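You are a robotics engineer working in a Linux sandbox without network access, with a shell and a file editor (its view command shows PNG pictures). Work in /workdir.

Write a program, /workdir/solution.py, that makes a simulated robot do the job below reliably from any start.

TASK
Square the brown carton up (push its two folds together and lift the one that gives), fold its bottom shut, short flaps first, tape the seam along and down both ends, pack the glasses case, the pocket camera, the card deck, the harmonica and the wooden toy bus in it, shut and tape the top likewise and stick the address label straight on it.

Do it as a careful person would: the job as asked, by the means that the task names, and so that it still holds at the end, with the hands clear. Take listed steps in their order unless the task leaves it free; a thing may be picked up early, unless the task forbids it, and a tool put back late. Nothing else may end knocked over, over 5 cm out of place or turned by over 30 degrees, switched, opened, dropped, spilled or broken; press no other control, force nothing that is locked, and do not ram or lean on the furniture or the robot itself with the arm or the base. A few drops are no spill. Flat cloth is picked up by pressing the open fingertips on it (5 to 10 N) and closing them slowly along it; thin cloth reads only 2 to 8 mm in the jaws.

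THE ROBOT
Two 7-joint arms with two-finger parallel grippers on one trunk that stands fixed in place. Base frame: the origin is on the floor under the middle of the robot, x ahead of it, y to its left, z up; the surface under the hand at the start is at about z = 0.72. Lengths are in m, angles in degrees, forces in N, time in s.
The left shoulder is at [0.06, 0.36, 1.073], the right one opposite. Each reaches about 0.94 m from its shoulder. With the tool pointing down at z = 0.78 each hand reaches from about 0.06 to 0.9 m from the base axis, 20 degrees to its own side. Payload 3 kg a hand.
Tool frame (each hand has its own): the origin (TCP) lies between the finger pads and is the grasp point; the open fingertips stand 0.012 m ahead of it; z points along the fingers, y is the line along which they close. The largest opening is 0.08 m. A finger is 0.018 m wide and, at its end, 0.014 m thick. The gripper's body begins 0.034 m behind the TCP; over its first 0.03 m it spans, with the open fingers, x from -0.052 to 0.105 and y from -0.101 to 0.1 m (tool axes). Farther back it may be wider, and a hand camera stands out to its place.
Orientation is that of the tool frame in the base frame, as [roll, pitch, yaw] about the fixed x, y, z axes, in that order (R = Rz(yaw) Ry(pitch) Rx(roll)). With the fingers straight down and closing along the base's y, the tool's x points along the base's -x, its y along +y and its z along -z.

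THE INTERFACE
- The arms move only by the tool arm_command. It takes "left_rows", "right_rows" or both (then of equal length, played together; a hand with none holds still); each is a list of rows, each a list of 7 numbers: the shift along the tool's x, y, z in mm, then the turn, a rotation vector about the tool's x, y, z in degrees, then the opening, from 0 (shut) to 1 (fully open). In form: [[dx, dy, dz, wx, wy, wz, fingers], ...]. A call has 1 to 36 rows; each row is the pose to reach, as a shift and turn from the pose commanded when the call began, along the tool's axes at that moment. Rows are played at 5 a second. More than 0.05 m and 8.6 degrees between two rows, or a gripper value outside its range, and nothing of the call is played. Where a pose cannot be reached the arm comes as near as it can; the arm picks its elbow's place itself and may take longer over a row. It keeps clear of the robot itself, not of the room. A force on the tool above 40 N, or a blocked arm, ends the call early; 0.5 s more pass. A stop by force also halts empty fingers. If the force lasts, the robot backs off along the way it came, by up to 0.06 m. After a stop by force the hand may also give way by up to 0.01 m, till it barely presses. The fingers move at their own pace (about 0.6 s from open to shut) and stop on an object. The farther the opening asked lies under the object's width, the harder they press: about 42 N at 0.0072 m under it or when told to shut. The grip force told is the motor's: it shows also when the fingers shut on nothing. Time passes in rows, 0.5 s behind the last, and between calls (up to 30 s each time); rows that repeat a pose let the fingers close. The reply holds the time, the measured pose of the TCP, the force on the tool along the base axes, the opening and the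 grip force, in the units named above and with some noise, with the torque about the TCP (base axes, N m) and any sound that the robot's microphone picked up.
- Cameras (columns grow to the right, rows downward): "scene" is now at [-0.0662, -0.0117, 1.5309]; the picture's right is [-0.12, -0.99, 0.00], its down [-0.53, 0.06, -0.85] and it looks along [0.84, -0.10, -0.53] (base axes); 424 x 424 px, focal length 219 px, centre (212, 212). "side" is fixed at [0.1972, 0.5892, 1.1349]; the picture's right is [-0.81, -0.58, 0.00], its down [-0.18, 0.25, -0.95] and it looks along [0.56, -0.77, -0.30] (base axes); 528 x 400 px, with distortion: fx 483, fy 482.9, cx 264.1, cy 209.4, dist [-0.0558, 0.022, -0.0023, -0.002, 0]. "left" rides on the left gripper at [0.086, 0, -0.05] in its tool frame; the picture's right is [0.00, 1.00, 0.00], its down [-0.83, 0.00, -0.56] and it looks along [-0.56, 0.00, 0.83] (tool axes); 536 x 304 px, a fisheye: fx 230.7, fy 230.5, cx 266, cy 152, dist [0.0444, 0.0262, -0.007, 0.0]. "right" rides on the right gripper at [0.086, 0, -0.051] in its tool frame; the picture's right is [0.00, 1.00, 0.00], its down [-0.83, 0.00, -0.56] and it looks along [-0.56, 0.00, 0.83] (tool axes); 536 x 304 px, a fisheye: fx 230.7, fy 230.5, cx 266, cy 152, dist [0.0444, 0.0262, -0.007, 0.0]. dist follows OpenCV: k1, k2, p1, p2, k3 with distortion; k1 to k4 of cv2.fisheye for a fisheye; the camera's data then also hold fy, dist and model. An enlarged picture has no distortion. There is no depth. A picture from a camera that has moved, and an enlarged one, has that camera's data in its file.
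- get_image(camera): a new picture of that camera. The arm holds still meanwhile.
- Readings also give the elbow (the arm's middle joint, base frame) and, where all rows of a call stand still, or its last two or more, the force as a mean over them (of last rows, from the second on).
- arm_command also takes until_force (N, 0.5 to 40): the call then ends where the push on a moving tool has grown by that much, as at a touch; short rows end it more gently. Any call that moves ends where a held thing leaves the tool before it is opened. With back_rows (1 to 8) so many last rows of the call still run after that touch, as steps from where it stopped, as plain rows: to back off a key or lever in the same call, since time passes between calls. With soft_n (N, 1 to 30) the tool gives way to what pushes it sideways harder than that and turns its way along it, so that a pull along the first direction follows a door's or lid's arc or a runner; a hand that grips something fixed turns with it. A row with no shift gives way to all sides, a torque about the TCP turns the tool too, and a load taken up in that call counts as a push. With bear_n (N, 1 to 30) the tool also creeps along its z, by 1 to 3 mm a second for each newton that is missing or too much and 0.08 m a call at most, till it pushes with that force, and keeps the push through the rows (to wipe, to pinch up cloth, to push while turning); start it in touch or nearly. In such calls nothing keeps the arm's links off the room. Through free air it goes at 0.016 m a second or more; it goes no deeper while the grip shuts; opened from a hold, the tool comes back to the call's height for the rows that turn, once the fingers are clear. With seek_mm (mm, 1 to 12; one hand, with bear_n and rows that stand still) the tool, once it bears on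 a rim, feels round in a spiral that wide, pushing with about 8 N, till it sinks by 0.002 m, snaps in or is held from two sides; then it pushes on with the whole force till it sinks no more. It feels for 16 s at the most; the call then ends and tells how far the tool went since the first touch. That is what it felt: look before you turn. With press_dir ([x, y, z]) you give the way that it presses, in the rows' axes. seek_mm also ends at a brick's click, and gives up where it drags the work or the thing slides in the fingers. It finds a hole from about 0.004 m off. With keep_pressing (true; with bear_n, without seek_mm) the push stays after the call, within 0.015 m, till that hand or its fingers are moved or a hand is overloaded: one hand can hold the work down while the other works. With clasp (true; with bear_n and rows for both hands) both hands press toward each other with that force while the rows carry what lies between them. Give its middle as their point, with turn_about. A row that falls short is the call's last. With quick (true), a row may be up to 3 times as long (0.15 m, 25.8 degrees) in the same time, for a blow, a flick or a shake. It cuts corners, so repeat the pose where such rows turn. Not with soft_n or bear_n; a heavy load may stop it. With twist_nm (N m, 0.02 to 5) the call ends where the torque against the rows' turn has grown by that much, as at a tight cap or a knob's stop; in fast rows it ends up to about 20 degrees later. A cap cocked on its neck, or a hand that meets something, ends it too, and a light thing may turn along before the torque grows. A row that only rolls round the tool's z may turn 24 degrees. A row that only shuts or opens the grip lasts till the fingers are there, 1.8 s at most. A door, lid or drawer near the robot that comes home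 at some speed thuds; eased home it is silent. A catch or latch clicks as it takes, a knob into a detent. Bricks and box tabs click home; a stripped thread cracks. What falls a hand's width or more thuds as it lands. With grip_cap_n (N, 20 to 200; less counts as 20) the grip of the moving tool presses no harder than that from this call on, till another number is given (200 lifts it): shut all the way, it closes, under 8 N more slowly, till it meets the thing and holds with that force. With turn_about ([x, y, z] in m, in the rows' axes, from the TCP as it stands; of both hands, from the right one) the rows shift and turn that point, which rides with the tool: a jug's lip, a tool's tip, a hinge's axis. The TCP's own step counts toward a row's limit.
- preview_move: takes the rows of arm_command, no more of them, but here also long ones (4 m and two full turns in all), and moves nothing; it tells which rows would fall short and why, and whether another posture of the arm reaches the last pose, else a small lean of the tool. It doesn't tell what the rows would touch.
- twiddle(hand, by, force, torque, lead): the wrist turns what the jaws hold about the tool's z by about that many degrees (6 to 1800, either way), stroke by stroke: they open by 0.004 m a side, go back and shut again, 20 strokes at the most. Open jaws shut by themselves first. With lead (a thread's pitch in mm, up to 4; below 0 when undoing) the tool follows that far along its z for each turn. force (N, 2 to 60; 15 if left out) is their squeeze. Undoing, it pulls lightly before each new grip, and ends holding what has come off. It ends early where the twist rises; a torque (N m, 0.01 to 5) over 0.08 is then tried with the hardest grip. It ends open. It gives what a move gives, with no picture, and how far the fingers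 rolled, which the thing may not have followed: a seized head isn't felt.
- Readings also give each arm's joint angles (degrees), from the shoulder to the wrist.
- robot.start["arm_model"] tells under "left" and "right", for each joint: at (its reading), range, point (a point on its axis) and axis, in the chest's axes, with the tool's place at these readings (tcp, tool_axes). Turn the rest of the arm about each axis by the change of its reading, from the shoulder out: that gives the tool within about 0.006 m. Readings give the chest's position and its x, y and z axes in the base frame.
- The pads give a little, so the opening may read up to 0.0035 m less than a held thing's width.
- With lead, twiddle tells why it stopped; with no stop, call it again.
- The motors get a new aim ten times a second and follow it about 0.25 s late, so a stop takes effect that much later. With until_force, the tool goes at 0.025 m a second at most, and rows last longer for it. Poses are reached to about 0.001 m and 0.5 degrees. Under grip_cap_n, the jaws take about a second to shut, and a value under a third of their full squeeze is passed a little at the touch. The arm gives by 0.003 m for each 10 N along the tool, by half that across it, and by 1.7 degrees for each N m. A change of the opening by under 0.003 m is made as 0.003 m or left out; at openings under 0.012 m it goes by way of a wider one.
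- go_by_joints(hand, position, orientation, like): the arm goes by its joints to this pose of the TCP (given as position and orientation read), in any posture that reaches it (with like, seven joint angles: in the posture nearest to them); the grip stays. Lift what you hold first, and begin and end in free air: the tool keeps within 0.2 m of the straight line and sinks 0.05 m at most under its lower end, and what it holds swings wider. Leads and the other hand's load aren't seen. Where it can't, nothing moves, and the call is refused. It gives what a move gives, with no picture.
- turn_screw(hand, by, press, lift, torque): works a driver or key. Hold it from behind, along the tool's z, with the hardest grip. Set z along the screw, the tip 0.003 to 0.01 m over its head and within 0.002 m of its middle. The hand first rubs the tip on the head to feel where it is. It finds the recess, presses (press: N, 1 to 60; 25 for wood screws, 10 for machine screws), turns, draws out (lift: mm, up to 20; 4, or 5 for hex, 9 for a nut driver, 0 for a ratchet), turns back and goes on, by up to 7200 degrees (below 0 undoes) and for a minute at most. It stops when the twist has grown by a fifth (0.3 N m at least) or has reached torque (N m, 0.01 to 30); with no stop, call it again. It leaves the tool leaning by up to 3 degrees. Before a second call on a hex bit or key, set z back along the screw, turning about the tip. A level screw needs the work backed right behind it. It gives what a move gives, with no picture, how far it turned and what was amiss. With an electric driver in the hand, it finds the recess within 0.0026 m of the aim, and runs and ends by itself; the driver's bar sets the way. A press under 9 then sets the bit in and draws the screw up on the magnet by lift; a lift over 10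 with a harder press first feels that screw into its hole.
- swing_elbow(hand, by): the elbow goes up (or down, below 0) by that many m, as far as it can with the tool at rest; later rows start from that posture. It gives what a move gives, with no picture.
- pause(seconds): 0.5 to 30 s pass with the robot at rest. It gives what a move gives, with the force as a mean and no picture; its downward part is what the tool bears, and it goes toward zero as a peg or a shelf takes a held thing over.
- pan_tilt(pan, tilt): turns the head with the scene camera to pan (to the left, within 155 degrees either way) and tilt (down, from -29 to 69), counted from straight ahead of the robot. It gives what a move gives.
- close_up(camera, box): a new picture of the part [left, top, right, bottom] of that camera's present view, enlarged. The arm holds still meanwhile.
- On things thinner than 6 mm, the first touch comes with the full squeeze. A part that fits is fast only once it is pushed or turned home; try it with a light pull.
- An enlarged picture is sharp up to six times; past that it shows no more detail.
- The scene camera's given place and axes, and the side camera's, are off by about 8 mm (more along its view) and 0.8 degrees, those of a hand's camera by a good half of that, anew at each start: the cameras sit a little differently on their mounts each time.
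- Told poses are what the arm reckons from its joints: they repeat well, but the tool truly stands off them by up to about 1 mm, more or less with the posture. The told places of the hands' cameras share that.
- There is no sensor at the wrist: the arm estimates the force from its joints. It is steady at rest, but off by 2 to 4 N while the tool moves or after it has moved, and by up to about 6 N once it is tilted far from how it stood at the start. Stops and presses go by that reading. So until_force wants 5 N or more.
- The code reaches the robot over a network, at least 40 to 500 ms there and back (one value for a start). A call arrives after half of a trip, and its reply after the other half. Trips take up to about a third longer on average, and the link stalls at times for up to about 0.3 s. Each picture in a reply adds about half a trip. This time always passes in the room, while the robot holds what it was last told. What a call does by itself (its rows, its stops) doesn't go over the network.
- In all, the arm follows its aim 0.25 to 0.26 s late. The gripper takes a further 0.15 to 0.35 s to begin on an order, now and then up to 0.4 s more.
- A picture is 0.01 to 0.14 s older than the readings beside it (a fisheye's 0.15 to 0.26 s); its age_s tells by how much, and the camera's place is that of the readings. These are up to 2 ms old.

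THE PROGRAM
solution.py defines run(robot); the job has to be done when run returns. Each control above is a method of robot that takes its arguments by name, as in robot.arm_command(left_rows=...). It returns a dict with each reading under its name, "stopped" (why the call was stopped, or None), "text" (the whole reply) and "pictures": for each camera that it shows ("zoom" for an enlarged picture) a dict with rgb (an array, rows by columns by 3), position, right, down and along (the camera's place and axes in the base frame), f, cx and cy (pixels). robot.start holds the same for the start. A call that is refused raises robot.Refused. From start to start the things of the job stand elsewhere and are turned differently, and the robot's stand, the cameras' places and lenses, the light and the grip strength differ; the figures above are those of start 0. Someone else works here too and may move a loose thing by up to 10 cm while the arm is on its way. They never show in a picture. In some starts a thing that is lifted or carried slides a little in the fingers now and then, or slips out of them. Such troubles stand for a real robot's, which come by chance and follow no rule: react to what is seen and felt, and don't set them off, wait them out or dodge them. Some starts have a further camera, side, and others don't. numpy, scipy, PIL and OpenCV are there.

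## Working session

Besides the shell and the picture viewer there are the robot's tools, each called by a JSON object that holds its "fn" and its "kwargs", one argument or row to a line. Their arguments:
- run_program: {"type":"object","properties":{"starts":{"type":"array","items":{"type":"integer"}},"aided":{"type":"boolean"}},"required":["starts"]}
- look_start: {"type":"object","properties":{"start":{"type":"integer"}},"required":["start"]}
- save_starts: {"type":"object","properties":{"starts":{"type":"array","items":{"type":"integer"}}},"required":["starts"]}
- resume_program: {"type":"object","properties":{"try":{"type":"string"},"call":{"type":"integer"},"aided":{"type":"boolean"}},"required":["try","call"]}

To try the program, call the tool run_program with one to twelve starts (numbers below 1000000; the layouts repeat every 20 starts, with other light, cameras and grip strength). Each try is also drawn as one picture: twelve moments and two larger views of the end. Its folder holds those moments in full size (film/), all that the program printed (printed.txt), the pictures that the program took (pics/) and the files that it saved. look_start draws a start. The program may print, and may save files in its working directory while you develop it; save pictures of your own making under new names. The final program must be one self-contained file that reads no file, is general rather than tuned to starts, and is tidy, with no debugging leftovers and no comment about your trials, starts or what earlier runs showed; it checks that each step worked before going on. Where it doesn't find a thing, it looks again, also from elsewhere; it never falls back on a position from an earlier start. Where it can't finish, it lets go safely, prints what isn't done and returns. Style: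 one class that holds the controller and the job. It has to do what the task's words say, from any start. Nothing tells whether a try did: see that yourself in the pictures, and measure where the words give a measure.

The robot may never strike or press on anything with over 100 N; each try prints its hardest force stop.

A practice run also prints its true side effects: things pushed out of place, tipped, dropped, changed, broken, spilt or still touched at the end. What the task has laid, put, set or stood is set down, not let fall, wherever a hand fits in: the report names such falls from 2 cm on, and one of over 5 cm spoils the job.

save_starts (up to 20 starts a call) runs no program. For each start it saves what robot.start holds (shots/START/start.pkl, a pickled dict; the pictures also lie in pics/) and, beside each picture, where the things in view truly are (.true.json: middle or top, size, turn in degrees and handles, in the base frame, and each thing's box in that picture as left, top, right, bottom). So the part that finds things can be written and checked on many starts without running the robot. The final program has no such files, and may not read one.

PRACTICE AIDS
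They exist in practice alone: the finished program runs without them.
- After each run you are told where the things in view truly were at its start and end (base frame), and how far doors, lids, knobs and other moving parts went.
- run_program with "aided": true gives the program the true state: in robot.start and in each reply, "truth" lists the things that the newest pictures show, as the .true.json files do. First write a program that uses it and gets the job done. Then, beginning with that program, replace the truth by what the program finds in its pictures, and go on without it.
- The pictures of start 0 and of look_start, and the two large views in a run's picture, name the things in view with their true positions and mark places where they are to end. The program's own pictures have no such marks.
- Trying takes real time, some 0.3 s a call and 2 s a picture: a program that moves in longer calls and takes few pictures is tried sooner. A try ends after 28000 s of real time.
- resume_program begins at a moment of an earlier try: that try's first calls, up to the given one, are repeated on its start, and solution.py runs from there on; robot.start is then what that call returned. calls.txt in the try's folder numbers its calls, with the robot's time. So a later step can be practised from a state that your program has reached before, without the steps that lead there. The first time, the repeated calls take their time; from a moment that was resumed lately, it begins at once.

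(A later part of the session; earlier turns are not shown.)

```bash
cd /workdir; ls; ls w w/src
```

```text
pics
runs
shots
solution.py
start0
w
w:
base.py
cal067.pkl
ex.py
hull.py
k1.py
k2.py
k3.py
k4.py
k5.py
k6.py
k7.py
kin.py
lib.py
m_left_a.png
m_left_b.png
m_right_a.png
m_right_b.png
m_scene.png
mont.py
show.py
src
t1.py
t2.py
t3.py
t4.py
t5.py
v.png
v0.png
vis.py
wall.py

w/src:
a_head.py
b_geom.py
c_vision.py
```

```bash
cd /workdir; cat w/src/a_head.py w/src/b_geom.py
```

```text
"""Make up a carton, pack it, tape it and label it with two arms.

Things are found by fitting simple solids to their outlines against the green work board. The same
fit first calibrates the cameras. Lengths are in m, angles in degrees, forces in N.
"""
import cv2
import numpy as np
from scipy.spatial.transform import Rotation

HANDS = ("left", "right")
UP = np.array([0.0, 0.0, 1.0])
DOWN = np.diag([-1.0, 1.0, -1.0])

# The carton: half its inner length and width, its card, its flaps, and half a wall's height at a
# long and at a short flap's crease.
HALF_LONG, HALF_SHORT, CARD, FLAP = 0.11, 0.08, 0.0035, 0.081
CREASE_LONG, CREASE_SHORT = 0.0505, 0.0465
WALL_LONG, WALL_SHORT = HALF_LONG + CARD / 2, HALF_SHORT + CARD / 2

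# How high the carton's middle is when it stands on open flaps and on its shut bottom.
MIDDLE = {"inverted": CREASE_LONG + FLAP, "upright": CREASE_LONG + CARD / 2}

# Where the arms work best on the carton (x, y, direction of its length).
FOLD_PLACE, TAPE_PLACE = (0.68, -0.128, 90.0), (0.703, -0.17, -19.0)
FLIP_PLACE, PACK_PLACE = (0.69, -0.14, -12.0), (0.684, -0.22, 90.0)

# The goods in packing order: size, colour, the grasp's height and greatest sideways lean, then how each
# is laid in the carton: the hand's lean (it is pushed to that end afterwards) and the grasp's height.
GOODS = {
    "pocket camera": dict(size=(0.092, 0.053, 0.02), colour="grey", grasp=0.019, lean=8, tip=-25, laid=0.031),
    "glasses case": dict(size=(0.143, 0.053, 0.034), colour="red", grasp=0.02, lean=12, tip=25, laid=0.034),
    "card deck": dict(size=(0.087, 0.056, 0.02), colour="blue", grasp=0.019, lean=8, tip=0, laid=0.022),
    "toy bus": dict(size=(0.088, 0.031, 0.034), colour="yellow", grasp=0.029, lean=20, tip=0, laid=0.051),
    "harmonica": dict(size=(0.099, 0.025, 0.017), colour="grey", grasp=0.018, lean=8, tip=0, laid=0.072),
}

# The tape gun on its side, from the point where it is gripped: x along the handle. Then the label.
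GUN_GRIP_HEIGHT, GUN_ROLLER = 0.0275, np.array([0.19, -0.034, 0.0015])
LABEL_LENGTH, LABEL_WIDTH, LABEL_HEIGHT = 0.114, 0.076, 0.075


# ---------------------------------------------------------------------------------------- geometry

def unit(v):
    v = np.asarray(v, float)
    return v / np.linalg.norm(v, axis=-1, keepdims=True)


def sin(angle):
    return np.sin(np.radians(angle))


def cos(angle):
    return np.cos(np.radians(angle))


def about(axis, angle):
    return Rotation.from_rotvec(np.asarray(axis, float) * angle, degrees=True).as_matrix()


def rx(angle):
    return about([1, 0, 0], angle)


def ry(angle):
    return about([0, 1, 0], angle)


def rz(angle):
    return about([0, 0, 1], angle)


def heading(angle):
    return np.array([cos(angle), sin(angle), 0.0])


def wrap(angle, centre=0.0, period=180.0):
    """The angle that equals this one but for whole periods and lies nearest to centre."""
    return centre + (angle - centre + period / 2) % period - period / 2


def frame(z, x):
    z = unit(z)
    x = unit(x - z * (x @ z))
    return np.column_stack([x, np.cross(z, x), z])


def at(point, z):
    return np.array([point[0], point[1], z])


# A solid is a convex prism: an array [2, n, 3] of the corners of its two ends.

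def slab(corner, u, v, w):
    ring = corner + np.array([0 * u, u, u + v, v])
    return np.array([ring, ring + w])


def block(length, width, low, high, x=0.0, y=0.0, bevel=0.0):
    a, b = length / 2, width / 2
    half = [(a, bevel - b), (a, b - bevel), (a - bevel, b), (bevel - a, b)] if bevel else [(a, -b), (a, b)]
    ring = half + [(-p, -q) for p, q in half]
    return np.array([[(x + p, y + q, z) for p, q in ring] for z in (low, high)])


def drum(radius, low, high, x=0.0, y=0.0):
    return np.array([[(x + radius * cos(a), y + radius * sin(a), z) for a in range(0, 360, 12)] for z in (low, high)])


def placed(solids, position, turn):
    return [s @ turn.T + position for s in solids]


def faces(solid):
    """Outward normals and offsets of a solid's sides, then of its two ends."""
    low, high = solid
    along = np.roll(low, -1, 0) - low
    end = np.cross(along[0], along[1])
    normals = unit(np.vstack([np.cross(along, high - low), end, end]))
    points = np.vstack([low, low[0], high[0]])
    normals *= np.sign(np.sum(normals * (points - solid.mean((0, 1))), 1))[:, None]
    return normals, np.sum(normals * points, 1)


def hides(solid, eye, points):
    """Which points lie in or behind the solid, seen from eye."""
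    normals, offsets = faces(solid)
    slope = (points - eye) @ normals.T
    cross = (offsets - normals @ eye) / np.where(np.abs(slope) < 1e-12, 1e-12, slope)
    enter = np.where(slope < 0, cross, 0).max(1)
    leave = np.where(slope >= 0, cross, 1).min(1)
    return np.maximum(enter, 0) < np.minimum(leave, 1)


def clearance(points, solids):
    """The least distance (a lower bound) from any of the points to any of the solids."""
    return min(((points @ n.T - d).max(-1).min() for n, d in map(faces, solids)), default=1.0)


def carton_solids(corner=90.0, upper=(0, 0, 0, 0), lower=(0, 0, 0, 0)):
    """Walls and flaps about the carton's middle: x along it, z through it.

    corner is the angle between the walls. The flaps are given by how far they are folded in, in the
    order +y, -x, -y, +x.
    """
    a, b = np.array([HALF_LONG, 0, 0]), HALF_SHORT * heading(corner)
    ring = [a + b, b - a, -a - b, a - b]
    solids = []
    for k in range(4):
        start, run = ring[k], ring[(k + 1) % 4] - ring[k]
        along = unit(run)
        out = np.cross(along, UP)
        crease = CREASE_SHORT if k % 2 else CREASE_LONG
        solids.append(slab(start - UP * CREASE_LONG, run, out * CARD, UP * 2 * CREASE_LONG))
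        for side, fold in ((1, upper[k]), (-1, lower[k])):
            reach, face = side * UP * cos(fold) - out * sin(fold), out * cos(fold) + side * UP * sin(fold)
            root = start + along * 0.003 + (out - face) * CARD / 2 + side * UP * crease
            solids.append(slab(root, run - along * 0.006, reach * FLAP, face * CARD))
    return solids


def hand_solids(opening):
    """A hand in its tool's axes: two fingers, body, the bulge behind it, camera and wrist."""
    gap = opening * 0.04
    fingers = [np.array([[(x, side * (gap + y), z) for y, z in
                          ((0, 0.012), (0.014, 0.012), (0.024, -0.012), (0.024, -0.034), (0, -0.034))]
                         for x in (-0.01, 0.01)]) for side in (-1, 1)]
    camera = np.array([[(x, y, z) for x, z in ((0.096, -0.05), (0.105, -0.068), (0.07, -0.11), (0.02, -0.11),
                                               (0.02, -0.06), (0.07, -0.04))] for y in (-0.022, 0.022)])
    return fingers + [block(0.044, 0.2, -0.11, -0.034), block(0.032, 0.05, -0.085, -0.044, x=-0.036),
                      camera, block(0.09, 0.09, -0.26, -0.108, bevel=0.026)]


def hand_points(opening):
    """Points all over a hand, in its tool's axes."""
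    points = []
    for low, high in hand_solids(opening):
        for a, b in zip(np.vstack([low, low, high]), np.vstack([high, np.roll(low, 1, 0), np.roll(high, 1, 0)])):
            points.append(np.linspace(a, b, int(np.linalg.norm(b - a) / 0.012) + 2))
    return np.vstack(points)


def thing_bodies(name, place, floor):
    """The bodies of one of the goods, the tape gun or the label, at a place (x, y, direction)."""
    if name == "tape gun":
        bodies = [[block(0.127, 0.02, 0.014, 0.044, x=-0.0395)], [drum(0.0533, 0.007, 0.0555, 0.0835, 0.0273)],
                  [drum(0.038, 0.055, 0.056, 0.0835, 0.0273)]]
    elif name == "label":
        bodies = [[block(LABEL_LENGTH + 0.001, LABEL_WIDTH + 0.0005, LABEL_HEIGHT, LABEL_HEIGHT + 0.001)]]
    else:
        length, width, height = GOODS[name]["size"]
        bodies = [[block(length, width, 0.006 if name == "toy bus" else 0, height)]]
        if name == "glasses case":
            bodies = [[block(length, width, 0.01, 0.025, bevel=0.008),
                       block(length - 0.014, width - 0.014, 0.002, height, bevel=0.005)]]
    return [placed(body, at(place, floor), rz(place[2])) for body in bodies]


def carton_body(form, values, floor):
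    """The carton's solids. values: x, y, direction, corner angle and the four upper flaps' angles."""
    if form == "lying":
        turn = rz(values[2]) @ np.array([[0, 0, -1.0], [-1, 0, 0], [0, 1, 0]])
        return placed(carton_solids(values[3]), at(values, floor + CARD + HALF_SHORT * sin(values[3])), turn)
    solids = carton_solids(values[3], values[4:8], [90 if form == "upright" else 0] * 4)
    return placed(solids, at(values, floor + MIDDLE[form]), rz(values[2]))


def stretch(hand, position, turn):
    """How far the arm's wrist joint is from its shoulder (0.719 at most), and where it is."""
    shoulder = np.array([0.06, 0.36 if hand == "left" else -0.36, 1.073])
    offset = position - 0.2104 * turn[:, 2] - shoulder
    offset -= 0.088 * unit(offset - turn[:, 2] * (offset @ turn[:, 2]))
    return np.linalg.norm(offset), shoulder + offset


def split_turn(hand, turn):
    """A hand's orientation as its lean from upright (a rotation vector) and a yaw within its wrist's range."""
    axis = np.cross(-UP, turn[:, 2])
    lean = axis / max(np.linalg.norm(axis), 1e-12) * np.degrees(np.arctan2(np.linalg.norm(axis), -turn[2, 2]))
    level = about(lean, -1) @ turn @ DOWN
    return np.r_[lean, wrap(np.degrees(np.arctan2(level[1, 0], level[0, 0])), -30 if hand == "left" else 30, 360)]


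def leaning(direction, angle, camera_up=True):
    """A hand that leans over toward a direction, its jaws closing level."""
    out = heading(direction)
    return frame(-out * sin(angle) - UP * cos(angle), -out if camera_up else out)


def touching(point, normal, turn, press=0.0, opening=0.0):
    """The pose in which the fingertips lie on a surface, pressed into it by a distance."""
    local = np.abs(turn.T @ normal)
    standoff = 0.009 * local[0] + (0.014 + 0.04 * opening) * local[1]
    return point + normal * (standoff - press) - turn[:, 2] * 0.012, turn, opening


def moved(pose, shift=(0, 0, 0), opening=None):
    return pose[0] + shift, pose[1], pose[2] if opening is None else opening


def tween(keys, count):
    """count rows that run evenly through a table of keys, the first left out."""
    keys = np.array(keys, float)
    return np.column_stack([np.interp(np.linspace(0, len(keys) - 1, count + 1)[1:], range(len(keys)), column)
                            for column in keys.T])
```

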